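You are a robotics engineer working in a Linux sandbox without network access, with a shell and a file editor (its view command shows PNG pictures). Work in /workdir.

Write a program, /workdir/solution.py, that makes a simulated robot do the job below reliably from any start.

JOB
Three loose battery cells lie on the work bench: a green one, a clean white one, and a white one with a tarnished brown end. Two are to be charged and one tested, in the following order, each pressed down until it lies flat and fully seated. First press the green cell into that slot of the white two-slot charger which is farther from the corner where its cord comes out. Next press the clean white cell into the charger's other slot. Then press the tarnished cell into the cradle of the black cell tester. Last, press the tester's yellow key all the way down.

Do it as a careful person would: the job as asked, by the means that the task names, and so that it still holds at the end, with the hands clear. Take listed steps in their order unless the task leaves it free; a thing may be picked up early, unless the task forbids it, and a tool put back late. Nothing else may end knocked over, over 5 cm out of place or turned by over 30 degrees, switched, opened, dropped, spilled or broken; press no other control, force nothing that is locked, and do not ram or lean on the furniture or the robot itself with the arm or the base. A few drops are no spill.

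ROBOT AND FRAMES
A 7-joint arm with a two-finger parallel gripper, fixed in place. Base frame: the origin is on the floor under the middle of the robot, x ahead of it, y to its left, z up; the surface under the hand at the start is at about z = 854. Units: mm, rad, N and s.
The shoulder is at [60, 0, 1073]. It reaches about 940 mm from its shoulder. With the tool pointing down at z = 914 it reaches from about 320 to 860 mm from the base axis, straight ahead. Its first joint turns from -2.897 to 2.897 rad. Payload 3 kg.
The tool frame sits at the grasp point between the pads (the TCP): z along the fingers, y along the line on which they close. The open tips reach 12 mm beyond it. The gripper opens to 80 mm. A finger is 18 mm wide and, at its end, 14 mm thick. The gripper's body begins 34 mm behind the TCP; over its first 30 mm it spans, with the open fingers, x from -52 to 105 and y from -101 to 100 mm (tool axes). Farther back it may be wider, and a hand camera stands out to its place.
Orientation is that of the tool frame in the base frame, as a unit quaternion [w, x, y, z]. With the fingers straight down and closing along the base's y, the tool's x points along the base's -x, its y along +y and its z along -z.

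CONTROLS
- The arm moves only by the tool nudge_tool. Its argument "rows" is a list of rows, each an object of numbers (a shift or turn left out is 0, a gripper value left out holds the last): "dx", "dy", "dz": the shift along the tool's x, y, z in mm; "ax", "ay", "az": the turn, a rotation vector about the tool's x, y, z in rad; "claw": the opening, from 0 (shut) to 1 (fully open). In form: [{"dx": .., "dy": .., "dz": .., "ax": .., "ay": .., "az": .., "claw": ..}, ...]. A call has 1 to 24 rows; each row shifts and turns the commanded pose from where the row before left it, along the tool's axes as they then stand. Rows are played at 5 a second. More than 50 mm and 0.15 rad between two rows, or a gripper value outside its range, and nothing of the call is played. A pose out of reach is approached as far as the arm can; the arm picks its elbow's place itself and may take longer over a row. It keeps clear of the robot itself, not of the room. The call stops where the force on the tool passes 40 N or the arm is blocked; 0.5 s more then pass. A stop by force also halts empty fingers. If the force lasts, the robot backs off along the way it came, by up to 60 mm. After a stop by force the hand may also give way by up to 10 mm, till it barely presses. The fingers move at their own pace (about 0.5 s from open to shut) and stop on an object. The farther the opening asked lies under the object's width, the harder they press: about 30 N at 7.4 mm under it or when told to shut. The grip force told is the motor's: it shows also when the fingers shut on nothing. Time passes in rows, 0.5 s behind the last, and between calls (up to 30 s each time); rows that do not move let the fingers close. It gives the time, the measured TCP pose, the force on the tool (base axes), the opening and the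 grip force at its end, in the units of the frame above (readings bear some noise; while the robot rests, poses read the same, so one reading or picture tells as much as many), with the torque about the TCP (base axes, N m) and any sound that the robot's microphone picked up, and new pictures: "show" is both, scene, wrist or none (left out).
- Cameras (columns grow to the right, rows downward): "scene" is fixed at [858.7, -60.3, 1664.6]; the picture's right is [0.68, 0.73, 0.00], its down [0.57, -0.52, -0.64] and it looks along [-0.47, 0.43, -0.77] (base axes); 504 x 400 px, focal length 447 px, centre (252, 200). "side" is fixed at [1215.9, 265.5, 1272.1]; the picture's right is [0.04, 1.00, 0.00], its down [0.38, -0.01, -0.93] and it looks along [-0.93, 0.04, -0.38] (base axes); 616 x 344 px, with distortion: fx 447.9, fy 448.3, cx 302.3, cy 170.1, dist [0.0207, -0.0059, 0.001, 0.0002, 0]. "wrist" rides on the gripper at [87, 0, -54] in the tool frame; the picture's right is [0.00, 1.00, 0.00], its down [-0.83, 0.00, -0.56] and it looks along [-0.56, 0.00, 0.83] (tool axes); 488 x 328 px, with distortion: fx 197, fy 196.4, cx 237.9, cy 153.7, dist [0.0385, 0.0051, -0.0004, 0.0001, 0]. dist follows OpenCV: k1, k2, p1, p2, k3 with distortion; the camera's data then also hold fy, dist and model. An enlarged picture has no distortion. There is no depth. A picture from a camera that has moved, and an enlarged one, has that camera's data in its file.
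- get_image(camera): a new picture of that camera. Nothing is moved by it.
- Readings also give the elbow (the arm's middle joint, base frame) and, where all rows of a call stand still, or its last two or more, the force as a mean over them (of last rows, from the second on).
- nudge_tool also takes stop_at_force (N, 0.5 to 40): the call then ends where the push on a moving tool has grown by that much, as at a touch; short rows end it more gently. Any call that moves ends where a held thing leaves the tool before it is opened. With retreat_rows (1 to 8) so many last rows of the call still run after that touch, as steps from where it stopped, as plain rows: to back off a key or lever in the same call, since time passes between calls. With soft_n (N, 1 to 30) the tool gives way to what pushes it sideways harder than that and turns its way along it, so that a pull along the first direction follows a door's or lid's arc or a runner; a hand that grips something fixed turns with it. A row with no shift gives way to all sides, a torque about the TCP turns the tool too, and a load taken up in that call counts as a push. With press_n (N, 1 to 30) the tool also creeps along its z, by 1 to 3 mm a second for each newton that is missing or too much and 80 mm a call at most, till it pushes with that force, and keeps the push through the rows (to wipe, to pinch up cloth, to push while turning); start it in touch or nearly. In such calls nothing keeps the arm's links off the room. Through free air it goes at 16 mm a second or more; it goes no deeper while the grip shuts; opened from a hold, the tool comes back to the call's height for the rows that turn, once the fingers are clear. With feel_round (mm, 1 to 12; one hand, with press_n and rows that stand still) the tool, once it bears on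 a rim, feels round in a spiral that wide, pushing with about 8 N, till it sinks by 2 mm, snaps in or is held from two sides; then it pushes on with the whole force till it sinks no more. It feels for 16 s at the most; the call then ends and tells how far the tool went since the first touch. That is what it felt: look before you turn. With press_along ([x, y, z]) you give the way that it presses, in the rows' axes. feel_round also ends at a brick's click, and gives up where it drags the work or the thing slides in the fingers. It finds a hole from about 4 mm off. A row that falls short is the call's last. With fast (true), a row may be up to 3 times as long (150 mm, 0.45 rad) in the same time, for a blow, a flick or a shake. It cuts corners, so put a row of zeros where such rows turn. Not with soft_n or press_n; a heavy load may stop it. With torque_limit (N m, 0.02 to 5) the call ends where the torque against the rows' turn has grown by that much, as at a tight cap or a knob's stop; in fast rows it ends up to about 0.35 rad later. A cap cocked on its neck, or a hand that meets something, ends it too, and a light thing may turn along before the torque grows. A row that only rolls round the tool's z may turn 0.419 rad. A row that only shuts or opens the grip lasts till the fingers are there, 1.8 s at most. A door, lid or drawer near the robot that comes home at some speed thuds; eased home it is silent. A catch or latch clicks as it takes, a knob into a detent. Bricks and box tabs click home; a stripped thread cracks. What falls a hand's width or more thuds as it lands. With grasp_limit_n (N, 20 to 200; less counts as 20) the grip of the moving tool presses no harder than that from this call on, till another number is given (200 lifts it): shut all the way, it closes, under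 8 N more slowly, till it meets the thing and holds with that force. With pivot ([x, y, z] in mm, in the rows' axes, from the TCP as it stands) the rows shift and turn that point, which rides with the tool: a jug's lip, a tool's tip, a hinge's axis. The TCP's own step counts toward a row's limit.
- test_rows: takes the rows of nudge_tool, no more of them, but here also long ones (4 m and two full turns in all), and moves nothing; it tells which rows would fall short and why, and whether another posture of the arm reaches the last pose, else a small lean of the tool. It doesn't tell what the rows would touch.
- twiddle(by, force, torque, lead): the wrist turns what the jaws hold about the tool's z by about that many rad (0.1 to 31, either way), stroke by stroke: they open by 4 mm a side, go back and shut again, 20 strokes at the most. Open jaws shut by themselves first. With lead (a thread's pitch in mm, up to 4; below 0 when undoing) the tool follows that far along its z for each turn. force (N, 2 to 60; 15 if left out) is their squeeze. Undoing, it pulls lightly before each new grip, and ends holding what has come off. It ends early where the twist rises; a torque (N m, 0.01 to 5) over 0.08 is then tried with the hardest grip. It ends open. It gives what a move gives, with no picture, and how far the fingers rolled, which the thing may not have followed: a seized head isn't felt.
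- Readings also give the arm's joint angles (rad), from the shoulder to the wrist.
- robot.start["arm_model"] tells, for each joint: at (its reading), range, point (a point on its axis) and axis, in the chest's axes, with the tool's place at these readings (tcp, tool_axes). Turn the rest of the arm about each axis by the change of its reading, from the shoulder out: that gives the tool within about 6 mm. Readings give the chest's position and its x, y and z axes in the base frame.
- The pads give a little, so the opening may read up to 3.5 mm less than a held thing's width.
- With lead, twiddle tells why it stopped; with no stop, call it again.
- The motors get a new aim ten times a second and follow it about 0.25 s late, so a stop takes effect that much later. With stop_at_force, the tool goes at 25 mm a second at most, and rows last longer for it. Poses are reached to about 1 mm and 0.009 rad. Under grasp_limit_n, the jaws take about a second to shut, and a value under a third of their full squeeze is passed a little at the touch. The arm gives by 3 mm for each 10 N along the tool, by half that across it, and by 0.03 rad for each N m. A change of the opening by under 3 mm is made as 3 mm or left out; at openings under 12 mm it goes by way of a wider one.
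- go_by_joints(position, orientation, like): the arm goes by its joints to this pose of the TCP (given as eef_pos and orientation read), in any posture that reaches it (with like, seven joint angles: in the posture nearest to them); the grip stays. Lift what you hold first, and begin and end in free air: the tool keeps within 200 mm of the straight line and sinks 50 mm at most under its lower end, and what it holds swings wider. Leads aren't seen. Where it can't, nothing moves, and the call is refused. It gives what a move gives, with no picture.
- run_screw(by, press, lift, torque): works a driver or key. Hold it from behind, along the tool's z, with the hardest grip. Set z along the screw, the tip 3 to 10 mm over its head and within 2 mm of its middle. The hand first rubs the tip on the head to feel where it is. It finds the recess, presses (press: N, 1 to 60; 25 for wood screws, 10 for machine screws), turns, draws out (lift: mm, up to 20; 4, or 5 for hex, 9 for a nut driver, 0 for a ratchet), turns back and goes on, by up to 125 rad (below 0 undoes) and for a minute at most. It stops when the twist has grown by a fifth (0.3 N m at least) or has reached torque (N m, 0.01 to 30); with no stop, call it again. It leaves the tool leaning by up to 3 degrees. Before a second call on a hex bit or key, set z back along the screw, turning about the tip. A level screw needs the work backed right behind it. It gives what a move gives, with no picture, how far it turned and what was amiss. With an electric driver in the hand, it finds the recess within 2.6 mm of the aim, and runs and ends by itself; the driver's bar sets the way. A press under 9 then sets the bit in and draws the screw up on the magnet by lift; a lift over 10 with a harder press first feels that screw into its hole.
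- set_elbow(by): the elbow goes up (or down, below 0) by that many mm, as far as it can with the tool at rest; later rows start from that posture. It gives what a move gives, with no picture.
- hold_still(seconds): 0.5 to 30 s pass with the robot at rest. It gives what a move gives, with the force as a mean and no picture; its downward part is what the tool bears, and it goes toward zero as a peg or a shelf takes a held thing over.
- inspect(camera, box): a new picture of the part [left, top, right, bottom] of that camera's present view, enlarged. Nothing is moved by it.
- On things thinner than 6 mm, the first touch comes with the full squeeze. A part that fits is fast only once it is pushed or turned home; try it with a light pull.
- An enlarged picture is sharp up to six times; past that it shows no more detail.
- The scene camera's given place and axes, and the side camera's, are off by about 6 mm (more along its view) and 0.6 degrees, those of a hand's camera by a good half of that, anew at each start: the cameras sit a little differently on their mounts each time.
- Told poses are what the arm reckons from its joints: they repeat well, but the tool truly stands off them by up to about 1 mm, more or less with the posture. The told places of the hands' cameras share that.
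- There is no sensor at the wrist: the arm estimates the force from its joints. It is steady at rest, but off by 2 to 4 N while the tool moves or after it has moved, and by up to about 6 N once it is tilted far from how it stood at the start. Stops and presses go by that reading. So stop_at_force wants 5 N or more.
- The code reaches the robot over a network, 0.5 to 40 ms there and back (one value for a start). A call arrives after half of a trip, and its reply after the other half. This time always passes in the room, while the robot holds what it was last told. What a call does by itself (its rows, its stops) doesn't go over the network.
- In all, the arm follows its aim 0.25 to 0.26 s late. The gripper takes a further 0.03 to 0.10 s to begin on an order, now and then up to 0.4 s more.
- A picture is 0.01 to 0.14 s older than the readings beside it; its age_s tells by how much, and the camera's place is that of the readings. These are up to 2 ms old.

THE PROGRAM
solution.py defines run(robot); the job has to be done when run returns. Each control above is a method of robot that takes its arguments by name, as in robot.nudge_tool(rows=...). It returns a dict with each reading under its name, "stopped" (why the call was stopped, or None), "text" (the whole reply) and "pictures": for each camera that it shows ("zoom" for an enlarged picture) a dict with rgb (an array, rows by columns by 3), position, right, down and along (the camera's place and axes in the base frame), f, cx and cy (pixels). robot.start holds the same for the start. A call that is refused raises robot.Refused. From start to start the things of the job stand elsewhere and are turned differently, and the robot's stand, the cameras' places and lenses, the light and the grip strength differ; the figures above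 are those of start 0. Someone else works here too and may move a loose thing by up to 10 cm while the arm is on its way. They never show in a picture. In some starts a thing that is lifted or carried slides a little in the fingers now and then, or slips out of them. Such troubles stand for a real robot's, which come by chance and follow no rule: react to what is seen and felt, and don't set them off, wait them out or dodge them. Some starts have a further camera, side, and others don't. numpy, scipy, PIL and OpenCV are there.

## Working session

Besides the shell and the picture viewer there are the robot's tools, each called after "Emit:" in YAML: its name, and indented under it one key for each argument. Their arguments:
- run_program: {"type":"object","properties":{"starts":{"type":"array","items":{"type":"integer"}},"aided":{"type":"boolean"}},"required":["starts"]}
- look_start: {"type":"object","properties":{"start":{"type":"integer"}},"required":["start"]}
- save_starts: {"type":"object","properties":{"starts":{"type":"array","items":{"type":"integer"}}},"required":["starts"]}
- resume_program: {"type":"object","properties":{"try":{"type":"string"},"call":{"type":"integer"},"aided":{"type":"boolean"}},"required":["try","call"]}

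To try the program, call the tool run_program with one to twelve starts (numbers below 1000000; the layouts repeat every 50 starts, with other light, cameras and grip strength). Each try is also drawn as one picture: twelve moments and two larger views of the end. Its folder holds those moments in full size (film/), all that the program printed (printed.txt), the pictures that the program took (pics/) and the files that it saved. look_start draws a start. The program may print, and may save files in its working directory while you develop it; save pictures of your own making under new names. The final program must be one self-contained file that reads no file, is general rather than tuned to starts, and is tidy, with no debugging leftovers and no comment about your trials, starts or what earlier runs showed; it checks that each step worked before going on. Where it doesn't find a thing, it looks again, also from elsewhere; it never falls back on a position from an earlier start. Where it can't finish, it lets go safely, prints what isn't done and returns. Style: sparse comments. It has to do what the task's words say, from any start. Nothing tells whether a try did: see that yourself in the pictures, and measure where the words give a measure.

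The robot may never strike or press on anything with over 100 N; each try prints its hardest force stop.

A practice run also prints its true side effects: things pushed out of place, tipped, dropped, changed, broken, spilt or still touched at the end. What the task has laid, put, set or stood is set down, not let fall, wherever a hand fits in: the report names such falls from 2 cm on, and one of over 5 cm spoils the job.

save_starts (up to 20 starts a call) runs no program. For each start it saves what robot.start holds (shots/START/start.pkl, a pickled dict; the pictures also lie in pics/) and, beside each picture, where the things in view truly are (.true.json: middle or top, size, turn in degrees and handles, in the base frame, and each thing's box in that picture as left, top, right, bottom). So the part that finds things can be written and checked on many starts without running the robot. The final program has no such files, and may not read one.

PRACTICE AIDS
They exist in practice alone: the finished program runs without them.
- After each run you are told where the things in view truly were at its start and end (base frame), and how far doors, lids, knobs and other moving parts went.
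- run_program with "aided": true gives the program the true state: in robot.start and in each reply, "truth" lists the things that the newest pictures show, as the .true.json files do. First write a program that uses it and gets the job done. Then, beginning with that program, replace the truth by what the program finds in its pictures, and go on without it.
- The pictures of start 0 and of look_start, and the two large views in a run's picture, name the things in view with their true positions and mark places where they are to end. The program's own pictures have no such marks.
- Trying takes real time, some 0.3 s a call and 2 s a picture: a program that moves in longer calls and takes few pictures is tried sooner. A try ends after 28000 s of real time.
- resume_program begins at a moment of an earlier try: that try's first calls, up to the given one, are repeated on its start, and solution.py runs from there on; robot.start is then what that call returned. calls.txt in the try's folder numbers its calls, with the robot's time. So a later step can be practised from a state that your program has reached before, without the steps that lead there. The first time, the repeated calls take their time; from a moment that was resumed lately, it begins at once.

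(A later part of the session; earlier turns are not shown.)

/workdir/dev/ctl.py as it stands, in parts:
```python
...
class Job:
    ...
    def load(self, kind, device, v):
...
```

```bash
cd /workdir && grep -B4 -A2 "passed its limit" runs/012_start26/log.txt | cut -c1-200; echo; cat dev/wrap.py; echo; cut -c1-190 runs/025_start267509/log.txt | grep -v "test every" | sed -n 30,140p
```

```text
107 load/pick/settle/move 98.7 [250.1, 327.4, 906.9] [-1.5, -0.5, 2.9] 21.0 0.1 cell [-1.  -0.5 42.9] t0 
108 load/pick/settle/move 99.5 [250.4, 328.7, 906.9] [-1.8, -0.2, 1.8] 21.0 0.1 cell [ 0.3 -0.9 42.9] t0 
109 load/pick/approach 101.3 [250.9, 329.0, 874.1] [-1.0, 0.1, 1.4] 21.0 0.1 cell [ 0.8 -0.6 10.1] t0 
110 load/pick/touch/push/shift 102.2 [250.3, 328.2, 869.8] [-1.0, -0.8, 1.5] 21.0 0.0 cell [-0.2 -0.7  5.8] t0 
111 load/pick/touch/push/shift 103.2 [250.3, 328.6, 869.4] [-2.1, -0.5, 0.1] 21.0 0.1 cell [ 0.2 -0.9  5.4] t0 !! ['stopped in row 2: the force on the tool passed its limit at 40 N (the readings are f
112 load/pick/shift 103.9 [250.3, 328.6, 869.3] [-2.0, -0.6, 0.2] 21.0 0.0 cell [ 0.2 -0.9  5.3] t0 
113 load/pick/grip 105.0 [250.3, 328.6, 869.3] [-2.1, -0.5, 0.1] 12.9 38.9 cell [-0.2  0.5  5.3] t0 



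_run = run
def run(robot):
    import sys, pickle, traceback, time
    log = open("log.txt", "w"); out = sys.stdout; sys.stdout = log
    np.set_printoptions(precision=2, suppress=True, linewidth=200)
    Frame.__repr__ = lambda f: "F(%.1f %.1f %.1f @%.0f)" % (*f.origin, np.degrees(wrap(f.yaw)))
    data = []; S = {"last": robot.start}
    def who():
        return "/".join(f.name for f in traceback.extract_stack() if f.filename.endswith("solution.py") and f.name not in ("run", "call", "who", "play", "w", "<genexpr>", "<lambda>", "attempt"))
    class Proxy:
        start = {k: v for k, v in robot.start.items() if k != "truth"}; Refused = robot.Refused
        def __getattr__(self, n):
            def call(**kw):
                fault = FAULTS[0] if FAULTS and S.get("armed") else None; tag = who(); r = None
                if n == "nudge_tool" and fault and fault[0] == "drop" and tag.startswith("load/wedge/" + fault[1]) and (fault[1] != "carry" or sum(abs(x["dx"]) + abs(x["dy"]) for x in kw["rows"]) > 20):
                    rows = [dict(x) for x in kw["rows"][:max(1, round(fault[2] * len(kw["rows"])))]]; rows[-1]["claw"] = 0.22
                    if fault[2] >= 1: rows = kw["rows"] + [{"dz": 0.0}, {"claw": 0.22}]
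                    r = robot.nudge_tool(rows=rows[-23:] + [{"claw": 0.0}]); r["stopped"] = "injected drop"; print("INJ", FAULTS.pop(0)); S["armed"] = False
                r = r or getattr(robot, n)(**kw); T = r.pop("truth", None) or []; S["n"] = S.get("n", 0) + 1
                if n == "test_rows": print(S["n"], "test", r["text"].replace("\n", " | ")[:230]); return r
                if r.get("pictures"):
                    data.append(dict(n=S["n"], tag=who(), pic=list(r["pictures"].values())[0], truth=T, pos=np.array(S["last"]["eef_pos"]), q=S["last"]["orientation"])); return r
                S["last"] = r; p = np.array(r["eef_pos"]); R = Rotation.from_quat(np.roll(r["orientation"], -1)).as_matrix()
                c = min([t for t in T if t["name"].endswith(" cell")], key=lambda t: np.linalg.norm(t["centre"] - p), default=None)
                e = "" if c is None or np.linalg.norm(c["centre"] - p) > 120 else f"cell {np.round(R.T @ (c['centre'] - p), 1)} t{c['tilt']}"
                sl = min([t for t in T if "top" in t], key=lambda t: np.linalg.norm(t["top"] - p), default=None)
                if e and sl and np.linalg.norm(sl["top"] - p) < 60:
                    F = Frame(np.array(sl["top"]), np.radians(sl["yaw"])); e += f" slot {sl['top'][:2]} c{np.round(F.local(np.array(c['centre'])), 1)} t{np.round(F.local(p), 1)}"
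                ex = [x for x in r["text"].split("\n") if not x.startswith(("time", "eef", "orien", "wrist_f", "ft_", "grip_w", "finger_f", "joint", "elbow", "chest", "stops so", "mean f"))]
                print(S["n"], who(), r["time"], r["eef_pos"], r["wrist_force"], r["grip_width"], r["finger_force"], e, "!! %s" % ex if ex else "")
                return r
            return call
    def spy(name):
        f = globals()[name]
        def w(*a, **k):
            r = f(*a, **k); print("  >", name, r[:4] if isinstance(r, list) else (r.kind, r.frame) if isinstance(r, Cell) else r)
            if name == "fit_mount": S["mount"] = r[0], r[1].origin
            return r
        globals()[name] = w
    for name in SPY:
        if name in globals(): spy(name)
    import os; print("cwd", os.getcwd())
    FAULTS = list(PLANS.get(tuple(round(x) for x in next((t["top"] for t in robot.start.get("truth", []) if t["name"] == "front charger bay"), (0, 0))[:2]), []))
    load0, pick0 = Job.load, Job.pick
    def load(self, kind, *a):
        if S.get("kind") != kind: S["kind"], S["armed"] = kind, True
        return load0(self, kind, *a)
    def w(self, cell, *a):
        if FAULTS and S.get("armed") and FAULTS[0][0] == "axial":
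            cell.frame = cell.frame.moved(FAULTS[0][1]); print("INJ", FAULTS.pop(0)); S["armed"] = False
        if FAULTS and S.get("armed") and FAULTS[0][0] == "stale":
            cell.frame = cell.frame.moved(*FAULTS[0][1:]); self.last_seen[cell.kind] = cell.frame.origin; print("INJ", FAULTS.pop(0)); S["armed"] = False
        if FAULTS and S.get("armed") and FAULTS[0][0] == "device":
            d = self.tester if cell.kind == "tarnished" else self.charger
            d.frame = d.frame.moved(*FAULTS[0][1:]); print("INJ", FAULTS.pop(0)); S["armed"] = False
        return pick0(self, cell, *a)
    load.__code__ = load.__code__.replace(co_name="w"); Job.load, Job.pick = load, w
    try: _run(Proxy())
    finally:
        print("END", [(t["foot_top_z"], t["tilt"]) for t in (data[-1]["truth"] if data else []) if t["name"].endswith(" cell")])
        sys.stdout = out; log.close(); pickle.dump((S.get("mount"), data), open("d.pkl", "wb"))
SPY = "spot_device measure_slot fit_mount spot_cells measure_cell lies_still measure_key measure_slide".split()

42 load/find_cell/search_bench/hover/move 35.5 [481.8, 394.2, 1023.2] [0.2, 1.1, -1.0] 80.0 0.0  
43 load/find_cell/search_bench/look 36.5 [482.2, 394.0, 1023.1] [0.2, 1.2, -1.1] 80.0 0.0  
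  > spot_cells [(0.40988889336586, F(509.4 349.8 860.3 @140)), (0.10632068663835526, F(475.4 289.8 860.3 @10))]
  > spot_cells []
45 load/find_cell/search_bench/look 38.0 [482.2, 394.0, 1023.1] [0.2, 1.1, -1.2] 80.0 0.0  
  > measure_cell ('green', F(505.5 352.0 860.3 @143))
INJ ('device', 3, 48, 0, 0.0)
48 load/pick/move 43.2 [505.2, 352.1, 925.6] [0.7, 1.8, -0.2] 80.0 0.1 cell [-0.6  0.4 65.6] t0 
49 load/pick/look 44.2 [505.2, 352.2, 925.8] [0.7, 1.8, -0.2] 80.0 0.0 cell [-0.6  0.3 65.8] t0 
  > spot_cells [(0.48415523767471313, F(513.2 347.2 860.3 @140))]
  > spot_cells [(0.1376768797636032, F(514.8 345.2 860.3 @145))]
  > lies_still True
51 load/pick/settle/move 45.4 [505.5, 352.3, 903.6] [2.3, 0.8, 1.6] 21.1 0.0 cell [-0.5 -0.  43.6] t0 
52 load/pick/approach 47.3 [505.4, 352.2, 869.6] [0.7, 0.5, 0.0] 21.1 0.2 cell [-0.6  0.2  9.6] t0 
53 load/pick/touch/push/shift 48.2 [505.3, 352.0, 865.5] [0.8, 0.8, 0.9] 21.1 0.0 cell [-0.5  0.4  5.5] t0 
54 load/pick/touch/push/shift 49.1 [505.4, 352.1, 865.4] [1.2, 1.1, 3.3] 21.1 0.1 cell [-0.5  0.3  5.4] t0 
55 load/pick/touch/push/shift 50.1 [505.5, 352.2, 865.4] [-0.3, -0.1, 7.9] 21.4 1.0 cell [-0.5  0.1  5.4] t0 
56 load/pick/touch/push/shift 51.2 [505.4, 352.1, 865.4] [0.9, 0.9, 1.2] 21.1 0.8 cell [-0.5  0.3  5.4] t0 
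57 load/pick/touch/shift 52.0 [505.4, 352.1, 865.4] [0.8, 1.0, 1.1] 21.1 0.0 cell [-0.5  0.3  5.4] t0 
58 load/pick/touch/shift 52.7 [505.7, 352.3, 866.5] [0.0, 0.5, 0.4] 21.1 0.1 cell [-0.4 -0.1  6.5] t0 
59 load/pick/grip 53.8 [505.7, 352.2, 866.3] [0.1, 0.6, 0.3] 12.9 37.5 cell [-0.4  0.   6.3] t0 
60 load/wedge/look_at_held/look 54.9 [505.7, 352.3, 866.3] [-0.1, 0.6, 0.2] 12.9 37.2 cell [-0.4 -0.1  6.3] t0 
62 load/wedge/carry/move 56.4 [505.5, 352.2, 907.1] [1.4, 0.9, -1.2] 12.9 36.8 cell [-0.5  0.2  6.1] t0 
63 load/wedge/carry/move 61.9 [504.8, 516.7, 921.1] [-0.1, 1.0, -1.1] 12.9 37.0 cell [-0.1 -0.4  7.1] t0 slot [525.0, 506.0] c[-21.6  -7.5] t[-21.5  -7.9] 
64 load/wedge/carry/move 62.6 [504.9, 518.1, 920.8] [0.8, 0.0, -0.6] 12.9 36.8 cell [ 0.2 -0.   7.8] t0 slot [525.0, 506.0] c[-22.3  -6.8] t[-22.4  -6.8] 
65 load/wedge/look 63.6 [504.9, 518.0, 920.9] [0.9, 0.0, -0.7] 12.9 37.1 cell [ 0.1 -0.1  6.9] t0 slot [525.0, 506.0] c[-22.3  -6.8] t[-22.4  -6.9] 
  > measure_slot None
Setback: the charger's slot is not where it was
68 recover/lay_down/carry/move 64.6 [505.0, 518.2, 921.8] [0.6, 0.3, -1.1] 12.9 37.4 cell [0.2 0.1 6.8] t0 slot [525.0, 506.0] c[-22.3  -6.8] t[-22.4  -6.7] 
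69 recover/lay_down/carry/move 66.7 [403.4, 423.6, 906.7] [0.3, 1.6, -0.4] 12.9 37.0 cell [-0.6 -0.1  7.7] t0 
70 recover/lay_down/approach 68.5 [403.6, 424.1, 875.6] [0.2, 0.6, -0.8] 12.9 36.8 cell [-0.4  0.4  7.6] t0 
71 recover/lay_down/touch/push/shift 69.4 [403.7, 424.1, 871.9] [0.7, 0.1, -0.8] 12.9 37.3 cell [-0.5  0.5  7.9] t0 
72 recover/lay_down/touch/push/shift 70.4 [403.8, 423.9, 867.8] [-0.7, 0.3, 0.0] 12.9 37.2 cell [ 0.1 -0.2  7.8] t0 
73 recover/lay_down/touch/push/shift 71.3 [403.9, 424.0, 867.6] [-1.1, -0.9, 4.5] 12.9 37.7 cell [ 0.1 -0.1  7.6] t0 
74 recover/lay_down/touch/push/shift 72.4 [403.8, 424.3, 868.6] [0.7, 0.8, -0.1] 12.9 37.0 cell [0.3 0.1 7.6] t0 
75 recover/lay_down/grip 73.6 [403.9, 424.3, 868.6] [0.7, 0.8, 0.3] 18.9 0.1 cell [0.2 0.2 8.6] t0 
76 load/find_device/hover/rise/shift 74.7 [403.8, 423.3, 925.7] [0.3, 0.4, -1.7] 18.9 0.0 cell [-0.4 -0.6 65.7] t0 
78 load/find_device/hover/move 76.9 [534.3, 534.8, 1067.5] [-0.2, 0.7, -1.7] 79.6 0.1  
79 load/find_device/look 77.9 [534.1, 534.7, 1067.5] [-0.2, 0.7, -1.4] 79.6 0.1  
  > spot_device (0.8812820315361023, F(487.0 472.5 879.3 @-48))
82 load/find_cell/search_bench/hover/move 80.2 [351.1, 466.3, 1023.1] [1.7, 1.8, -1.1] 79.6 0.0  
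83 load/find_cell/search_bench/look 81.2 [351.4, 466.4, 1022.9] [1.7, 1.8, -1.2] 79.6 0.1  
  > spot_cells [(0.39549267292022705, F(397.9 426.3 860.3 @140))]
  > spot_cells [(0.09620024263858795, F(396.7 429.1 860.3 @140)), (0.09045207500457764, F(453.5 633.9 860.3 @130)), (0.07691485434770584, F(527.1 597.1 860.3 @150)), (0.07628361880779266, F(
85 load/find_cell/search_bench/look 82.6 [351.4, 466.3, 1023.0] [1.7, 1.8, -1.3] 79.6 0.1  
  > measure_cell ('green', F(403.1 424.5 860.3 @-39))
88 load/pick/move 84.3 [403.0, 424.4, 925.9] [-0.9, 1.6, 0.0] 79.6 0.1 cell [ 1.1 -0.6 65.9] t0 
89 load/pick/look 85.3 [403.2, 424.2, 925.4] [-0.7, 0.7, -0.3] 79.6 0.0 cell [ 0.7 -0.6 65.4] t0 
  > spot_cells [(0.4693268835544586, F(397.5 429.5 860.3 @140))]
  > spot_cells [(0.19265906512737274, F(394.7 431.5 860.3 @140))]
  > lies_still True
91 load/pick/settle/move 87.0 [402.9, 425.0, 903.7] [0.8, 1.2, 0.1] 20.6 0.1 cell [ 1.4  0.  43.7] t0 
92 load/pick/settle/move 87.7 [402.9, 424.5, 903.6] [-0.4, 1.6, 0.4] 20.6 0.0 cell [ 1.4 -0.3 43.6] t0 
93 load/pick/approach 89.6 [403.1, 424.4, 869.2] [1.2, 0.3, 0.3] 20.6 0.1 cell [ 0.9 -0.3  9.2] t0 
94 load/pick/touch/push/shift 90.6 [402.8, 424.4, 865.3] [0.6, -0.4, 0.2] 20.6 0.0 cell [ 1.2 -0.5  5.3] t0 
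95 load/pick/touch/push/shift 91.5 [402.9, 424.4, 865.2] [0.2, -1.0, 2.7] 20.6 0.1 cell [ 1.1 -0.4  5.2] t0 
96 load/pick/touch/push/shift 92.4 [402.9, 424.5, 865.2] [-1.9, -0.3, 7.5] 20.6 0.0 cell [ 1.2 -0.3  5.2] t0 
97 load/pick/touch/push/shift 93.6 [402.9, 424.4, 865.3] [0.4, -0.6, 0.7] 20.6 0.0 cell [ 1.1 -0.4  5.3] t0 
98 load/pick/touch/shift 94.3 [402.9, 424.5, 865.3] [0.5, -0.4, 0.4] 20.6 0.1 cell [ 1.2 -0.3  5.3] t0 
99 load/pick/touch/shift 95.0 [403.1, 424.3, 866.2] [1.1, 0.5, -0.4] 20.6 0.1 cell [ 0.9 -0.3  6.2] t0 
100 load/pick/grip 96.2 [403.0, 424.2, 866.1] [1.2, 0.4, -0.4] 12.9 36.8 cell [0.1 0.1 6.1] t1 
101 load/wedge/look_at_held/look 97.2 [403.0, 424.2, 866.1] [1.1, 0.4, -0.4] 12.9 36.8 cell [0.1 0.1 6.1] t1 
103 load/wedge/carry/move 98.8 [402.9, 423.9, 907.3] [-0.4, 1.6, -2.2] 12.9 37.6 cell [-0.  -0.1  6.3] t1 
104 load/wedge/carry/move 100.7 [462.3, 499.5, 920.9] [-0.1, 0.3, 0.4] 12.9 36.7 cell [ 0.8 -0.2  5.9] t0 slot [487.0, 472.0] c[-36.1   0.2] t[-37.   0.] 
105 load/wedge/look 101.7 [462.3, 499.3, 921.3] [-0.3, 0.9, -0.1] 12.9 36.8 cell [ 0.7 -0.3  6.3] t0 slot [487.0, 472.0] c[-36.1   0.2] t[-36.8  -0.1] 
  > measure_slot F(486.5 472.4 879.3 @-48)
107 load/wedge/settle/move 103.1 [486.0, 472.4, 917.6] [-0.7, 0.8, -0.4] 12.9 37.2 cell [0.3 0.3 6.6] t0 slot [487.0, 472.0] c[-0.7 -0.7] t[-1.  -0.5] 
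108 load/wedge/settle/move 103.8 [486.5, 471.4, 918.4] [-0.7, 2.0, -1.3] 12.9 36.6 cell [ 0.6 -0.1  6.4] t0 slot [487.0, 472.0] c[ 0.7 -0.7] t[ 0.1 -0.8] 
109 load/wedge/look_at_held/look 104.9 [486.5, 471.6, 918.3] [-0.8, 2.1, -1.2] 12.9 37.1 cell [0.8 0.  6.3] t0 slot [487.0, 472.0] c[ 0.7 -0.7] t[-0.  -0.6] 
  > measure_slide 0.02467970922589302
111 load/wedge/move 106.3 [485.3, 471.7, 908.5] [0.4, 0.2, 0.3] 12.9 36.7 cell [ 0.2 -0.7  6.5] t0 slot [487.0, 472.0] c[-0.7 -0.7] t[-0.9 -1.5] 
112 load/wedge/press/push/shift 107.2 [485.5, 471.9, 904.9] [-0.9, 0.8, -0.7] 12.9 36.7 cell [ 0.3 -0.4  5.9] t0 slot [487.0, 472.0] c[-0.7 -0.7] t[-0.9 -1.2] 
113 load/wedge/press/push/shift 108.1 [485.5, 471.8, 903.0] [-0.5, -0.2, -0.1] 12.9 37.0 cell [ 0.2 -0.5  6. ] t0 slot [487.0, 473.0] c[ 0.1 -1.4] t[-0.1 -1.9] 
114 load/wedge/press/push/shift 109.4 [485.3, 471.7, 903.2] [-0.8, -0.4, -2.2] 12.9 37.1 cell [ 0.2 -0.7  6.2] t0 slot [487.0, 473.0] c[ 0.1 -1.4] t[-0.2 -2.1] 
115 load/wedge/look_at_held/look 110.4 [485.4, 471.9, 903.4] [-0.5, -0.5, -2.1] 12.9 36.7 cell [ 0.3 -0.5  6.4] t0 slot [487.0, 473.0] c[ 0.1 -1.4] t[-0.3 -1.9] 
  > measure_slide 0.3002941869199276
117 load/wedge/press/push/shift 111.4 [485.9, 472.4, 903.0] [-1.9, -1.7, 5.5] 12.9 36.2 cell [0.4 0.2 6. ] t0 slot [487.0, 473.0] c[ 0.1 -1.4] t[-0.3 -1.2] 
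118 load/wedge/press/push/shift 112.3 [486.3, 472.5, 901.6] [-0.6, 0.0, 9.5] 12.9 37.0 cell [ 0.8 -0.2  6.6] t0 slot [487.0, 473.0] c[ 0.7 -0.7] t[-0.1 -0.9] 
119 load/wedge/press/push/shift 113.3 [486.2, 472.9, 899.4] [1.1, 0.7, 9.4] 12.9 37.2 cell [ 0.5 -0.6  6.4] t0 slot [487.0, 473.0] c[0. 0.] t[-0.5 -0.7] 
120 load/wedge/press/push/shift 114.4 [486.3, 472.8, 899.4] [0.1, 0.1, -0.3] 12.9 37.6 cell [ 0.3 -0.7  6.4] t1 slot [487.0, 473.0] c[0. 0.] t[-0.3 -0.7] 
121 load/wedge/grip 115.5 [486.3, 472.8, 899.4] [-0.1, 0.5, -0.1] 18.9 0.0 cell [ 1.1 -0.   6.4] t1 slot [487.0, 473.0] c[ 0.7 -0.7] t[-0.3 -0.7] 
122 load/seat/rise/shift 116.5 [487.0, 472.8, 921.8] [0.4, 1.0, -1.0] 18.9 0.0 cell [ 0.7  0.4 28.8] t1 slot [487.0, 473.0] c[ 0.7 -0.7] t[ 0.1 -0.1] 
123 load/seat/settle/move 117.6 [486.0, 472.3, 919.2] [-0.1, 1.3, -0.5] 18.9 0.1 cell [ 1.  -0.6 26.2] t1 slot [487.0, 473.0] c[ 0.7 -0.7] t[-0.1 -1.2] 
124 load/seat/settle/move 118.3 [486.2, 473.7, 918.8] [0.1, 1.8, -0.2] 18.9 0.1 cell [ 1.6  0.6 25.8] t1 slot [487.0, 473.0] c[ 0.7 -0.7] t[-1.1 -0.1] 
125 load/seat/settle/move 119.1 [486.7, 472.6, 919.6] [0.6, 0.8, 0.1] 18.9 0.1 cell [ 0.7  0.3 26.6] t1 slot [487.0, 473.0] c[ 0.7 -0.7] t[ 0.1 -0.5] 
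126 load/seat/grip 120.2 [486.4, 473.4, 919.4] [0.0, 0.5, -0.1] 0.0 28.8 cell [ 1.5  0.6 26.4] t1 slot [487.0, 473.0] c[ 0.7 -0.7] t[-0.7 -0.2] 
127 load/seat/press/push/shift 121.2 [485.3, 472.9, 914.5] [1.3, 0.3, 0.0] 0.0 28.5 cell [ 1.9 -0.6 21.5] t1 slot [487.0, 473.0] c[ 0.7 -0.7] t[-1.1 -1.3] 
128 load/seat/press/push/shift 122.1 [486.9, 472.7, 912.0] [0.8, 2.1, 2.4] 0.0 29.0 cell [ 0.6  0.5 19. ] t0 slot [487.0, 473.0] c[ 0.7 -0.7] t[ 0.2 -0.3] 
129 load/seat/press/push/shift 123.0 [486.7, 473.1, 911.1] [0.1, -0.3, 9.4] 0.0 29.2 cell [ 0.3 -0.  19.1] t1 slot [487.0, 473.0] c[0. 0.] t[-0.3 -0.2] 
130 load/seat/press/push/shift 124.0 [487.4, 473.7, 907.2] [0.2, -1.0, 8.6] 0.0 28.5 cell [ 0.3  0.9 19.2] t1 slot [487.0, 473.0] c[0. 0.] t[-0.3  0.8] 
131 load/seat/press/push/shift 124.9 [487.3, 473.7, 904.8] [-0.1, -0.7, 12.0] 0.0 28.7 cell [ 0.3  0.9 18.8] t2 slot [487.0, 473.0] c[0. 0.] t[-0.3  0.7] 
132 load/seat/press/push/shift 125.8 [487.3, 473.7, 904.8] [2.0, -1.7, 15.2] 0.0 29.1 cell [ 0.3  0.9 18.8] t2 slot [487.0, 473.0] c[0. 0.] t[-0.3  0.7] 
133 load/seat/press/push/shift 127.0 [486.6, 473.3, 908.3] [1.1, 1.1, -1.3] 0.0 28.7 cell [ 0.5  0.  22.3] t2 slot [487.0, 473.0] c[0. 0.] t[-0.5 -0.1] 
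134 load/hover/rise/shift 127.7 [487.6, 472.9, 924.6] [0.4, -0.2, -1.0] 0.0 29.3 cell [-0.5  0.6 38.6] t2 slot [487.0, 473.0] c[0. 0.] t[0.5 0.4] 
136 load/hover/move 129.1 [445.0, 519.0, 973.6] [0.3, 0.5, -0.4] 80.0 0.1 cell [48.7 -1.2 95.8] t2 
137 load/look 130.1 [445.0, 518.8, 973.3] [0.0, 0.3, -0.4] 80.0 0.1 cell [48.8 -1.4 95.4] t2 
  > spot_cells [(0.5059366226196289, F(479.4 279.8 860.3 @10)), (0.3865865468978882, F(569.4 153.8 860.3 @60)), (0.3655884265899658, F(393.4 869.8 860.3 @120)), (0.18907660245895386, F(659.4
140 load/find_cell/search_bench/hover/move 132.3 [436.1, 329.8, 1023.0] [1.1, 0.8, -1.5] 80.0 0.0  
141 load/find_cell/search_bench/look 133.3 [435.7, 330.4, 1022.5] [1.2, 0.9, -1.5] 80.0 0.1  
  > spot_cells [(0.5816909074783325, F(473.4 287.8 860.3 @10)), (0.2143659144639969, F(603.4 321.8 860.3 @70)), (0.1039438396692276, F(665.4 343.8 860.3 @140)), (0.09503824263811111, F(479.4
  > spot_cells [(0.20382282137870789, F(475.4 287.8 860.3 @15)), (0.093834787607193, F(547.4 463.8 860.3 @45)), (0.08661007136106491, F(598.6 271.8 860.3 @130)), (0.08422981202602386, F(532.
143 load/find_cell/search_bench/look 134.9 [435.7, 330.4, 1022.6] [1.0, 0.9, -1.7] 80.0 0.0  
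  > measure_cell ('white', F(477.7 287.6 860.3 @12))
INJ ('stale', 60, 0, 0, 0)
146 load/pick/move 139.1 [536.2, 299.6, 925.1] [0.1, 1.1, -0.5] 80.0 0.0 cell [59.2 -0.9 65.4] t0 
147 load/pick/look 140.1 [536.1, 299.6, 925.3] [-0.1, 1.2, -0.3] 80.0 0.1 cell [59.1 -0.9 65.6] t0 
  > spot_cells []
  > spot_cells []
  > lies_still False
Setback: the white cell has moved
150 load/find_cell/search_bench/hover/move 141.7 [602.3, 312.6, 1022.8] [-0.4, 1.0, -0.3] 80.0 0.0  
```

```bash
cd /workdir && cut -c1-190 runs/025_start267509/log.txt | grep -v "test every" | grep -E "slot \[|Setback|INJ|measure_slot|spot_dev" | sed -n 32,90p | cut -c1-175
```

```text
123 load/seat/settle/move 117.6 [486.0, 472.3, 919.2] [-0.1, 1.3, -0.5] 18.9 0.1 cell [ 1.  -0.6 26.2] t1 slot [487.0, 473.0] c[ 0.7 -0.7] t[-0.1 -1.2] 
124 load/seat/settle/move 118.3 [486.2, 473.7, 918.8] [0.1, 1.8, -0.2] 18.9 0.1 cell [ 1.6  0.6 25.8] t1 slot [487.0, 473.0] c[ 0.7 -0.7] t[-1.1 -0.1] 
125 load/seat/settle/move 119.1 [486.7, 472.6, 919.6] [0.6, 0.8, 0.1] 18.9 0.1 cell [ 0.7  0.3 26.6] t1 slot [487.0, 473.0] c[ 0.7 -0.7] t[ 0.1 -0.5] 
126 load/seat/grip 120.2 [486.4, 473.4, 919.4] [0.0, 0.5, -0.1] 0.0 28.8 cell [ 1.5  0.6 26.4] t1 slot [487.0, 473.0] c[ 0.7 -0.7] t[-0.7 -0.2] 
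127 load/seat/press/push/shift 121.2 [485.3, 472.9, 914.5] [1.3, 0.3, 0.0] 0.0 28.5 cell [ 1.9 -0.6 21.5] t1 slot [487.0, 473.0] c[ 0.7 -0.7] t[-1.1 -1.3] 
128 load/seat/press/push/shift 122.1 [486.9, 472.7, 912.0] [0.8, 2.1, 2.4] 0.0 29.0 cell [ 0.6  0.5 19. ] t0 slot [487.0, 473.0] c[ 0.7 -0.7] t[ 0.2 -0.3] 
129 load/seat/press/push/shift 123.0 [486.7, 473.1, 911.1] [0.1, -0.3, 9.4] 0.0 29.2 cell [ 0.3 -0.  19.1] t1 slot [487.0, 473.0] c[0. 0.] t[-0.3 -0.2] 
130 load/seat/press/push/shift 124.0 [487.4, 473.7, 907.2] [0.2, -1.0, 8.6] 0.0 28.5 cell [ 0.3  0.9 19.2] t1 slot [487.0, 473.0] c[0. 0.] t[-0.3  0.8] 
131 load/seat/press/push/shift 124.9 [487.3, 473.7, 904.8] [-0.1, -0.7, 12.0] 0.0 28.7 cell [ 0.3  0.9 18.8] t2 slot [487.0, 473.0] c[0. 0.] t[-0.3  0.7] 
132 load/seat/press/push/shift 125.8 [487.3, 473.7, 904.8] [2.0, -1.7, 15.2] 0.0 29.1 cell [ 0.3  0.9 18.8] t2 slot [487.0, 473.0] c[0. 0.] t[-0.3  0.7] 
133 load/seat/press/push/shift 127.0 [486.6, 473.3, 908.3] [1.1, 1.1, -1.3] 0.0 28.7 cell [ 0.5  0.  22.3] t2 slot [487.0, 473.0] c[0. 0.] t[-0.5 -0.1] 
134 load/hover/rise/shift 127.7 [487.6, 472.9, 924.6] [0.4, -0.2, -1.0] 0.0 29.3 cell [-0.5  0.6 38.6] t2 slot [487.0, 473.0] c[0. 0.] t[0.5 0.4] 
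INJ ('stale', 60, 0, 0, 0)
Setback: the white cell has moved
171 load/wedge/carry/move 161.6 [548.1, 478.2, 920.7] [-0.4, 0.5, -0.2] 12.9 36.7 cell [-0.7  0.5  7.7] t1 slot [525.0, 506.0] c[36.9 -0.9] t[36.1 -1.4] 
172 load/wedge/look 162.6 [548.0, 478.1, 921.0] [-0.3, 0.5, -0.2] 12.9 37.0 cell [-0.7  0.6  7. ] t1 slot [525.0, 506.0] c[36.9 -0.9] t[36.1 -1.6] 
  > measure_slot F(524.1 506.8 879.3 @-48)
174 load/wedge/settle/move 164.0 [524.4, 506.5, 918.1] [0.9, 0.7, -1.4] 12.9 36.8 cell [-0.7  0.2  7.1] t0 slot [525.0, 506.0] c[0. 0.] t[-0.8 -0.1] 
175 load/wedge/settle/move 164.7 [523.5, 506.1, 919.2] [0.7, 1.4, 0.2] 12.9 36.8 cell [-0.4  0.3  7.2] t0 slot [525.0, 506.0] c[-0.7 -0.7] t[-1.1 -1. ] 
176 load/wedge/look_at_held/look 165.8 [523.2, 506.3, 918.4] [1.5, 2.1, -0.3] 12.9 36.9 cell [-0.8  0.4  7.4] t0 slot [525.0, 506.0] c[-0.7 -0.7] t[-1.4 -1.1] 
178 load/wedge/move 167.1 [523.4, 506.5, 909.5] [0.6, -0.3, 0.2] 12.9 36.9 cell [-0.8  0.1  7.5] t0 slot [525.0, 506.0] c[-0.7 -0.7] t[-1.4 -0.9] 
179 load/wedge/press/push/shift 168.1 [523.2, 506.0, 905.6] [0.5, 1.3, 0.1] 12.9 36.7 cell [-0.6  0.6  7.6] t0 slot [525.0, 506.0] c[-0.7 -0.7] t[-1.2 -1.3] 
180 load/wedge/press/push/shift 169.0 [524.3, 506.7, 904.3] [-1.3, 0.1, 4.3] 12.9 37.2 cell [-1.   0.   7.3] t0 slot [525.0, 506.0] c[0. 0.] t[-1.  -0.1] 
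181 load/wedge/press/push/shift 169.9 [524.3, 506.7, 904.3] [0.5, 1.5, 6.1] 12.9 37.0 cell [-1.   0.   7.3] t1 slot [525.0, 506.0] c[0. 0.] t[-1.  -0.1] 
182 load/wedge/press/push/shift 171.0 [523.9, 506.9, 903.5] [1.1, 0.3, 6.7] 12.9 37.0 cell [0.  0.1 7.5] t0 slot [525.0, 507.0] c[-0.7 -0.7] t[-0.7 -0.9] 
183 load/wedge/press/push/shift 171.9 [523.9, 506.9, 903.5] [0.2, -0.2, 8.6] 12.9 36.7 cell [0.  0.1 7.5] t0 slot [525.0, 507.0] c[-0.7 -0.7] t[-0.7 -0.9] 
184 load/wedge/press/push/shift 172.8 [523.8, 506.9, 903.5] [2.1, 1.3, 9.7] 12.9 36.6 cell [-0.1  0.1  7.5] t1 slot [525.0, 507.0] c[-0.7 -0.7] t[-0.7 -1. ] 
185 load/wedge/press/push/shift 173.8 [523.7, 506.9, 903.5] [1.6, 0.7, 11.7] 12.9 37.2 cell [-0.1  0.2  7.5] t1 slot [525.0, 507.0] c[-0.7 -0.7] t[-0.8 -1. ] 
186 load/wedge/press/push/shift 174.7 [523.7, 506.9, 903.1] [1.0, 0.2, 12.9] 12.9 37.6 cell [-0.1  0.2  7.1] t1 slot [525.0, 507.0] c[-0.7 -0.7] t[-0.8 -1. ] 
187 load/wedge/press/push/shift 175.8 [524.1, 506.2, 902.8] [-0.4, 1.5, 0.4] 12.9 36.7 cell [-0.8  0.5  6.8] t0 slot [525.0, 506.0] c[0. 0.] t[-0.8 -0.5] 
188 load/wedge/look_at_held/look 176.9 [524.3, 506.0, 902.8] [-0.6, 1.3, 0.2] 12.9 37.1 cell [-0.5  0.5  6.8] t0 slot [525.0, 506.0] c[0. 0.] t[-0.5 -0.5] 
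190 load/wedge/press/push/shift 177.8 [524.2, 506.1, 902.8] [-2.5, -1.1, 7.6] 12.9 36.8 cell [-0.6  0.5  6.8] t0 slot [525.0, 506.0] c[0. 0.] t[-0.6 -0.5] 
191 load/wedge/press/push/shift 178.8 [524.6, 506.5, 902.7] [-2.9, -1.7, 11.8] 12.9 36.7 cell [-0.6 -0.1  6.7] t0 slot [525.0, 506.0] c[0. 0.] t[-0.6  0. ] 
192 load/wedge/press/push/shift 179.7 [525.1, 506.6, 900.3] [-0.7, 0.4, 12.6] 12.9 36.6 cell [-0.4 -0.5  7.3] t1 slot [525.0, 506.0] c[0. 0.] t[-0.4  0.5] 
193 load/wedge/press/push/shift 180.6 [525.1, 506.5, 900.2] [0.8, 2.1, 12.4] 12.9 36.9 cell [-1.   0.3  7.2] t1 slot [525.0, 506.0] c[0.7 0.7] t[-0.3  0.4] 
194 load/wedge/press/push/shift 181.6 [524.7, 506.3, 898.8] [2.0, 3.7, 12.4] 12.9 36.7 cell [-0.4 -0.1  6.8] t1 slot [525.0, 506.0] c[0. 0.] t[-0.4 -0. ] 
195 load/wedge/press/push/shift 182.7 [524.6, 506.4, 898.8] [-0.5, 0.7, 0.2] 12.9 36.8 cell [-0.6  0.   6.8] t0 slot [525.0, 506.0] c[0. 0.] t[-0.6 -0. ] 
196 load/wedge/grip 183.8 [524.6, 506.5, 898.8] [-0.2, 0.8, 0.0] 18.9 0.1 cell [-0.6 -0.   6.8] t0 slot [525.0, 506.0] c[0. 0.] t[-0.6  0. ] 
197 load/seat/rise/shift 184.8 [524.6, 506.5, 921.5] [-0.5, 0.6, -1.5] 18.9 0.0 cell [-0.7 -0.1 29.5] t0 slot [525.0, 506.0] c[0. 0.] t[-0.6  0. ] 
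198 load/seat/settle/move 185.9 [524.5, 506.5, 919.1] [0.4, 0.3, -0.1] 18.9 0.1 cell [-0.7  0.  27.1] t0 slot [525.0, 506.0] c[0. 0.] t[-0.7 -0. ] 
199 load/seat/grip 187.0 [524.5, 506.6, 919.1] [0.5, 0.3, -0.1] 0.0 28.9 cell [-0.7 -0.  27.1] t0 slot [525.0, 506.0] c[0. 0.] t[-0.8  0. ] 
200 load/seat/press/push/shift 188.0 [524.3, 506.7, 915.0] [-0.3, 0.4, 0.3] 0.0 28.9 cell [-0.9  0.  23. ] t0 slot [525.0, 506.0] c[0. 0.] t[-1.  -0.1] 
201 load/seat/press/push/shift 188.9 [524.5, 506.6, 911.1] [-0.2, -0.1, 1.0] 0.0 28.5 cell [-0.7 -0.  19.1] t0 slot [525.0, 506.0] c[0. 0.] t[-0.8  0. ] 
202 load/seat/press/push/shift 189.8 [524.4, 507.0, 910.3] [-1.8, -1.2, 7.1] 0.0 28.5 cell [-1.2 -0.3 18.3] t0 slot [525.0, 506.0] c[0. 0.] t[-1.1  0.2] 
203 load/seat/press/push/shift 190.8 [524.7, 507.1, 910.1] [-3.2, -1.4, 13.4] 0.0 28.8 cell [-1.  -0.6 19.1] t0 slot [525.0, 506.0] c[0. 0.] t[-1.   0.5] 
204 load/seat/press/push/shift 191.7 [524.9, 507.0, 907.7] [0.5, 1.8, 12.7] 0.0 28.5 cell [-0.7  0.6 18.7] t1 slot [525.0, 506.0] c[-0.1  1.4] t[-0.8  0.6] 
205 load/seat/press/push/shift 192.6 [524.6, 507.1, 904.8] [0.3, 1.6, 16.2] 0.0 28.4 cell [-1.   0.8 18.8] t1 slot [525.0, 506.0] c[-0.1  1.4] t[-1.1  0.4] 
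206 load/seat/press/push/shift 193.6 [524.6, 507.1, 904.8] [-0.8, 0.3, 19.5] 0.0 28.8 cell [-1.   0.7 18.8] t1 slot [525.0, 506.0] c[-0.1  1.4] t[-1.1  0.4] 
207 load/seat/press/push/shift 194.7 [524.2, 507.7, 908.7] [0.5, 0.4, -1.4] 0.0 28.5 cell [-2.4  0.2 22.7] t1 slot [525.0, 506.0] c[0.7 0.7] t[-1.8  0.5] 
208 load/hover/rise/shift 195.4 [524.7, 507.7, 925.6] [-0.5, 0.5, -0.8] 0.0 28.8 cell [-2.2 -0.2 39.6] t1 slot [525.0, 506.0] c[0.7 0.7] t[-1.5  0.9] 
INJ ('device', 20, -80, 0, -0.3)
  > measure_slot None
Setback: the tester's slot is not where it was
  > spot_device (0.7971941232681274, F(629.6 296.8 875.3 @-42))
275 load/wedge/carry/move 268.8 [656.3, 273.4, 922.3] [0.1, 1.1, -1.6] 12.9 37.4 cell [-0.8  0.1  7.3] t0 slot [629.0, 297.0] c[36.8  2.2] t[36.  2.] 
276 load/wedge/look 269.8 [656.2, 273.3, 922.1] [-0.4, 1.1, -1.7] 12.9 37.1 cell [-0.8  0.3  7.1] t0 slot [629.0, 297.0] c[36.8  2.2] t[36.   1.8] 
  > measure_slot F(628.6 297.4 875.3 @-44)
278 load/wedge/settle/move 271.2 [627.7, 296.9, 914.6] [1.0, 0.4, -1.6] 12.9 37.1 cell [-0.8 -0.5  6.6] t0 slot [629.0, 297.0] c[-0.  -1.4] t[-0.9 -1. ] 
279 load/wedge/look_at_held/look 272.2 [627.8, 296.8, 914.4] [1.2, 0.5, -1.6] 12.9 37.0 cell [-1.4  0.3  7.4] t0 slot [629.0, 297.0] c[ 0.7 -0.7] t[-0.7 -1. ] 
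```

```bash
cd /workdir && awk '/^208 /,/^275 /' runs/025_start267509/log.txt | grep -v "test every" | cut -c1-175; python3 - <<'E'
import pickle
m,d=pickle.load(open('/workdir/runs/025_start267509/d.pkl','rb'))
for x in d:
    print(x['n'],x['tag'],[(t['top'],t['yaw']) for t in x['truth'] if t['name']=='front charger bay'])
E
```

```text
208 load/hover/rise/shift 195.4 [524.7, 507.7, 925.6] [-0.5, 0.5, -0.8] 0.0 28.8 cell [-2.2 -0.2 39.6] t1 slot [525.0, 506.0] c[0.7 0.7] t[-1.5  0.9] 
210 load/hover/move 196.8 [565.7, 461.0, 972.3] [-0.3, 1.4, -1.0] 80.0 0.1 cell [47.1  0.5 93.9] t1 
211 load/look 197.8 [565.6, 461.1, 972.0] [-0.2, 1.4, -0.9] 80.0 0.0 cell [47.1  0.5 93.6] t1 
  > spot_cells [(0.5059366226196289, F(479.4 279.8 860.3 @10)), (0.3865865468978882, F(569.4 153.8 860.3 @60)), (0.3655884265899658, F(393.4 869.8 860.3 @120)), (0.18907660245
214 load/find_cell/search_bench/hover/move 201.1 [613.7, 103.0, 1022.9] [0.5, 1.7, -1.2] 80.0 0.1  
215 load/find_cell/search_bench/look 202.1 [613.6, 103.5, 1022.8] [0.4, 1.6, -1.1] 80.0 0.0  
  > spot_cells [(0.5363748669624329, F(563.4 159.8 860.3 @60)), (0.11872624605894089, F(747.4 197.8 860.3 @140)), (0.06407828629016876, F(613.4 225.8 860.3 @120))]
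  > spot_cells [(0.39605793356895447, F(563.0 158.6 860.3 @60)), (0.10496044158935547, F(449.4 -27.8 860.3 @90)), (0.09711037576198578, F(735.0 141.8 860.3 @135)), (0.09481333
217 load/find_cell/search_bench/look 203.6 [613.6, 103.5, 1022.9] [0.6, 1.6, -1.2] 80.0 0.1  
  > measure_cell ('tarnished', F(565.6 163.9 860.3 @60))
INJ ('device', 20, -80, 0, -0.3)
220 load/pick/move 207.6 [566.1, 164.7, 924.8] [0.8, 1.0, 0.6] 80.0 0.2 cell [ 0.9 -0.3 64.8] t0 
221 load/pick/look 208.6 [566.2, 164.7, 924.8] [0.1, 0.0, -0.2] 80.0 0.0 cell [ 1.  -0.2 64.8] t0 
  > spot_cells [(0.5821117162704468, F(565.2 163.9 860.3 @60))]
  > spot_cells [(0.44322219491004944, F(566.4 165.5 860.3 @60))]
  > lies_still True
223 load/pick/settle/move 210.3 [565.4, 164.2, 903.7] [-0.5, 1.6, 0.4] 21.1 0.1 cell [ 0.1 -0.6 43.7] t0 
224 load/pick/approach 212.2 [565.3, 164.4, 868.7] [0.1, 1.3, 1.0] 21.1 0.1 cell [-0.  -0.8  8.7] t0 
225 load/pick/touch/push/shift 213.2 [565.4, 164.2, 865.1] [-0.7, 2.1, 0.3] 21.1 0.0 cell [-0.2 -0.6  5.1] t0 
226 load/pick/touch/push/shift 214.1 [565.4, 164.2, 865.1] [-1.3, 1.8, 2.4] 21.1 0.1 cell [-0.1 -0.6  5.1] t0 
227 load/pick/touch/push/shift 215.0 [565.4, 164.1, 865.0] [-3.4, 1.3, 7.1] 20.8 0.1 cell [-0.2 -0.6  5. ] t0 
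228 load/pick/touch/push/shift 216.2 [565.3, 164.1, 865.1] [-0.9, 2.1, 0.7] 21.1 0.0 cell [-0.3 -0.7  5.1] t0 
229 load/pick/touch/shift 216.9 [565.3, 164.1, 865.2] [-1.0, 2.0, 0.5] 21.1 0.0 cell [-0.3 -0.7  5.2] t0 
230 load/pick/touch/shift 217.6 [565.8, 163.4, 866.5] [0.1, 2.1, -0.7] 21.1 0.0 cell [-0.6  0.1  6.5] t0 
231 load/pick/grip 218.8 [565.8, 163.4, 866.4] [0.2, 2.0, -0.5] 12.9 36.6 cell [-0.6  0.1  6.4] t0 
232 load/wedge/look_at_held/look 219.8 [565.8, 163.4, 866.4] [0.2, 2.0, -0.6] 12.9 37.0 cell [-0.6  0.1  6.4] t0 
234 load/wedge/carry/move 221.4 [565.1, 163.9, 913.9] [-1.0, 1.5, -1.1] 12.9 36.8 cell [-0.6 -0.7  5.9] t0 
235 load/wedge/carry/move 225.5 [604.3, 194.5, 921.5] [-1.1, 0.6, -0.6] 12.9 36.6 cell [-0.8  0.3  8.5] t0 
236 load/wedge/look 226.6 [604.3, 194.3, 921.5] [-1.1, 0.5, -0.8] 12.9 36.9 cell [-0.6  0.4  8.5] t0 
  > measure_slot None
Setback: the tester's slot is not where it was
239 recover/lay_down/carry/move 227.6 [604.3, 194.4, 920.2] [-0.7, 0.4, -1.1] 12.9 36.5 cell [-0.7  0.4  8.2] t0 
240 recover/lay_down/carry/move 232.9 [550.1, 143.3, 907.3] [0.2, 0.8, -0.3] 12.9 37.5 cell [-0.7 -0.1  8.3] t0 
241 recover/lay_down/approach 234.8 [549.3, 143.6, 875.7] [0.4, 0.2, 1.0] 12.9 37.0 cell [-0.5  0.2  8.7] t0 
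242 recover/lay_down/touch/push/shift 235.7 [549.5, 143.6, 871.7] [0.1, 0.1, 0.2] 12.9 37.1 cell [-0.3 -0.6  8.7] t0 
243 recover/lay_down/touch/push/shift 236.6 [549.6, 143.6, 868.0] [0.7, 1.0, 2.5] 12.9 36.9 cell [-0.3 -0.5  8. ] t0 
244 recover/lay_down/touch/push/shift 237.6 [549.8, 143.6, 867.9] [-1.4, 0.2, 9.1] 12.9 37.0 cell [-0.3 -0.3  7.9] t0 
245 recover/lay_down/touch/push/shift 238.7 [549.8, 143.6, 867.9] [1.2, 1.0, 0.5] 12.9 37.0 cell [-0.3 -0.3  7.9] t0 
246 recover/lay_down/touch/shift 239.4 [549.9, 143.6, 867.9] [1.1, 0.9, 0.1] 12.9 36.3 cell [-0.4 -0.2  7.9] t0 
247 recover/lay_down/touch/shift 240.2 [549.9, 143.6, 867.9] [1.2, 0.9, 0.0] 12.9 36.7 cell [-0.4 -0.2  7.9] t0 
248 recover/lay_down/touch/shift 240.9 [549.9, 143.6, 869.1] [1.1, 1.2, -0.9] 12.9 36.8 cell [-0.4 -0.2  8.1] t0 
249 recover/lay_down/grip 242.0 [549.9, 143.6, 869.1] [1.0, 1.3, -0.6] 18.9 0.1 cell [-0.4 -0.2  9.1] t0 
250 load/find_device/hover/rise/shift 243.2 [549.7, 143.0, 924.9] [-0.1, 0.8, -0.8] 18.9 0.1 cell [-0.9 -0.6 64.9] t0 
252 load/find_device/hover/move 245.1 [609.9, 268.7, 1063.8] [0.1, 1.3, -0.8] 80.0 0.1  
253 load/find_device/look 246.2 [610.2, 268.1, 1064.0] [0.1, 1.4, -0.6] 80.0 0.1  
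  > spot_device (0.7971941232681274, F(629.6 296.8 875.3 @-42))
256 load/find_cell/search_bench/hover/move 248.0 [530.7, 208.0, 1023.4] [1.6, 0.6, -1.4] 80.0 0.0  
257 load/find_cell/search_bench/look 249.0 [530.8, 208.1, 1023.2] [1.4, 0.6, -1.5] 80.0 0.1  
  > spot_cells [(0.40609386563301086, F(549.9 139.6 860.3 @100)), (0.08953511714935303, F(745.9 199.6 860.3 @130)), (0.07260668277740479, F(671.9 285.6 860.3 @60))]
  > spot_cells [(0.38575640320777893, F(551.5 137.2 860.3 @105)), (0.08294336497783661, F(379.5 41.2 860.3 @140)), (0.06493030488491058, F(733.9 142.8 860.3 @135)), (0.0616319
259 load/find_cell/search_bench/look 250.5 [530.8, 208.1, 1023.2] [1.4, 0.6, -1.4] 80.0 0.0  
  > measure_cell ('tarnished', F(549.9 144.0 860.3 @106))
262 load/pick/move 252.1 [550.6, 142.5, 925.5] [-0.3, 1.3, -0.3] 80.0 0.1 cell [-1.6  0.2 65.5] t0 
263 load/pick/look 253.1 [550.4, 142.8, 925.7] [-0.3, 1.2, -0.2] 80.0 0.2 cell [-1.3  0.1 65.7] t0 
  > spot_cells [(0.4416365325450897, F(551.1 141.5 860.3 @100))]
  > spot_cells [(0.5443288683891296, F(549.5 145.1 860.3 @105))]
  > lies_still True
265 load/pick/settle/move 254.3 [549.8, 144.3, 902.3] [0.4, 0.3, 0.0] 20.8 0.1 cell [ 0.4 -0.2 42.3] t0 
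266 load/pick/approach 256.2 [549.9, 145.2, 869.3] [0.0, 0.8, -0.7] 20.8 0.1 cell [1.2 0.2 9.3] t0 
267 load/pick/touch/push/shift 257.1 [550.4, 144.2, 865.8] [-0.4, 1.2, 0.0] 20.8 0.1 cell [0.1 0.4 5.8] t0 
268 load/pick/touch/push/shift 258.1 [550.1, 144.5, 865.3] [0.6, -0.9, 3.0] 20.8 0.1 cell [0.5 0.2 5.3] t0 
269 load/pick/touch/push/shift 259.0 [550.2, 144.5, 865.3] [-0.5, -2.1, 7.4] 21.1 0.4 cell [0.4 0.3 5.3] t0 
270 load/pick/touch/push/shift 260.1 [549.7, 143.4, 866.2] [0.2, 1.2, -1.2] 20.8 0.0 cell [-0.5 -0.5  6.2] t0 
271 load/pick/grip 261.2 [549.6, 143.5, 866.3] [-0.3, 1.5, -0.5] 12.9 37.0 cell [-0.4 -0.5  6.3] t0 
272 load/wedge/look_at_held/look 262.3 [549.6, 143.5, 866.3] [-0.2, 1.3, -0.5] 12.9 36.6 cell [-0.4 -0.5  6.3] t0 
274 load/wedge/carry/move 263.9 [549.9, 142.7, 906.5] [0.7, 0.2, -2.2] 12.9 36.4 cell [-1.2 -0.5  5.5] t0 
275 load/wedge/carry/move 268.8 [656.3, 273.4, 922.3] [0.1, 1.1, -1.6] 12.9 37.4 cell [-0.8  0.1  7.3] t0 slot [629.0, 297.0] c[36.8  2.2] t[36.  2.] 
4 calibrate/find_device/look [([495.0, 461.0, 879.0], -44.0)]
8 calibrate/find_device/look [([495.0, 461.0, 879.0], -44.0)]
12 calibrate/look [([495.0, 461.0, 879.0], -44.0)]
16 calibrate/look [([495.0, 461.0, 879.0], -44.0)]
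20 calibrate/look [([495.0, 461.0, 879.0], -44.0)]
24 calibrate/look [([495.0, 461.0, 879.0], -44.0)]
28 calibrate/look [([495.0, 461.0, 879.0], -44.0)]
32 calibrate/look [([495.0, 461.0, 879.0], -44.0)]
36 find_device/look [([495.0, 461.0, 879.0], -44.0)]
40 find_device/look [([495.0, 461.0, 879.0], -44.0)]
44 load/find_cell/search_bench/look [([495.0, 461.0, 879.0], -44.0)]
46 load/find_cell/search_bench/look [([495.0, 461.0, 879.0], -44.0)]
50 load/pick/look [([495.0, 461.0, 879.0], -44.0)]
61 load/wedge/look_at_held/look [([495.0, 461.0, 879.0], -44.0)]
66 load/wedge/look [([487.0, 472.0, 879.0], -48.0)]
67 recover/lay_down/fixed_views [([487.0, 472.0, 879.0], -48.0)]
80 load/find_device/look [([487.0, 472.0, 879.0], -48.0)]
84 load/find_cell/search_bench/look [([487.0, 472.0, 879.0], -48.0)]
86 load/find_cell/search_bench/look [([487.0, 472.0, 879.0], -48.0)]
90 load/pick/look [([487.0, 472.0, 879.0], -48.0)]
102 load/wedge/look_at_held/look [([487.0, 472.0, 879.0], -48.0)]
106 load/wedge/look [([487.0, 472.0, 879.0], -48.0)]
110 load/wedge/look_at_held/look [([487.0, 472.0, 879.0], -48.0)]
116 load/wedge/look_at_held/look [([487.0, 473.0, 880.0], -48.0)]
138 load/look [([487.0, 473.0, 879.0], -48.0)]
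142 load/find_cell/search_bench/look [([487.0, 473.0, 879.0], -48.0)]
144 load/find_cell/search_bench/look [([487.0, 473.0, 879.0], -48.0)]
148 load/pick/look [([487.0, 473.0, 879.0], -48.0)]
152 load/find_cell/search_bench/look [([487.0, 473.0, 879.0], -48.0)]
156 load/find_cell/search_bench/look [([487.0, 473.0, 879.0], -48.0)]
160 load/pick/look [([487.0, 473.0, 879.0], -48.0)]
169 load/wedge/look_at_held/look [([487.0, 473.0, 879.0], -48.0)]
173 load/wedge/look [([487.0, 473.0, 879.0], -48.0)]
177 load/wedge/look_at_held/look [([487.0, 473.0, 879.0], -48.0)]
189 load/wedge/look_at_held/look [([487.0, 473.0, 879.0], -48.0)]
212 load/look [([488.0, 473.0, 879.0], -48.0)]
216 load/find_cell/search_bench/look [([488.0, 473.0, 879.0], -48.0)]
218 load/find_cell/search_bench/look [([488.0, 473.0, 879.0], -48.0)]
222 load/pick/look [([488.0, 473.0, 879.0], -48.0)]
233 load/wedge/look_at_held/look [([488.0, 473.0, 879.0], -48.0)]
237 load/wedge/look [([488.0, 473.0, 879.0], -48.0)]
238 recover/lay_down/fixed_views [([488.0, 473.0, 879.0], -48.0)]
254 load/find_device/look [([488.0, 473.0, 879.0], -48.0)]
258 load/find_cell/search_bench/look [([488.0, 473.0, 879.0], -48.0)]
260 load/find_cell/search_bench/look [([488.0, 473.0, 879.0], -48.0)]
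264 load/pick/look [([488.0, 473.0, 879.0], -48.0)]
273 load/wedge/look_at_held/look [([488.0, 473.0, 879.0], -48.0)]
277 load/wedge/look [([488.0, 473.0, 879.0], -48.0)]
280 load/wedge/look_at_held/look [([488.0, 473.0, 879.0], -48.0)]
289 load/wedge/look_at_held/look [([488.0, 473.0, 879.0], -48.0)]
310 load/look [([488.0, 473.0, 879.0], -48.0)]
314 press_key/look [([488.0, 473.0, 879.0], -48.0)]
```

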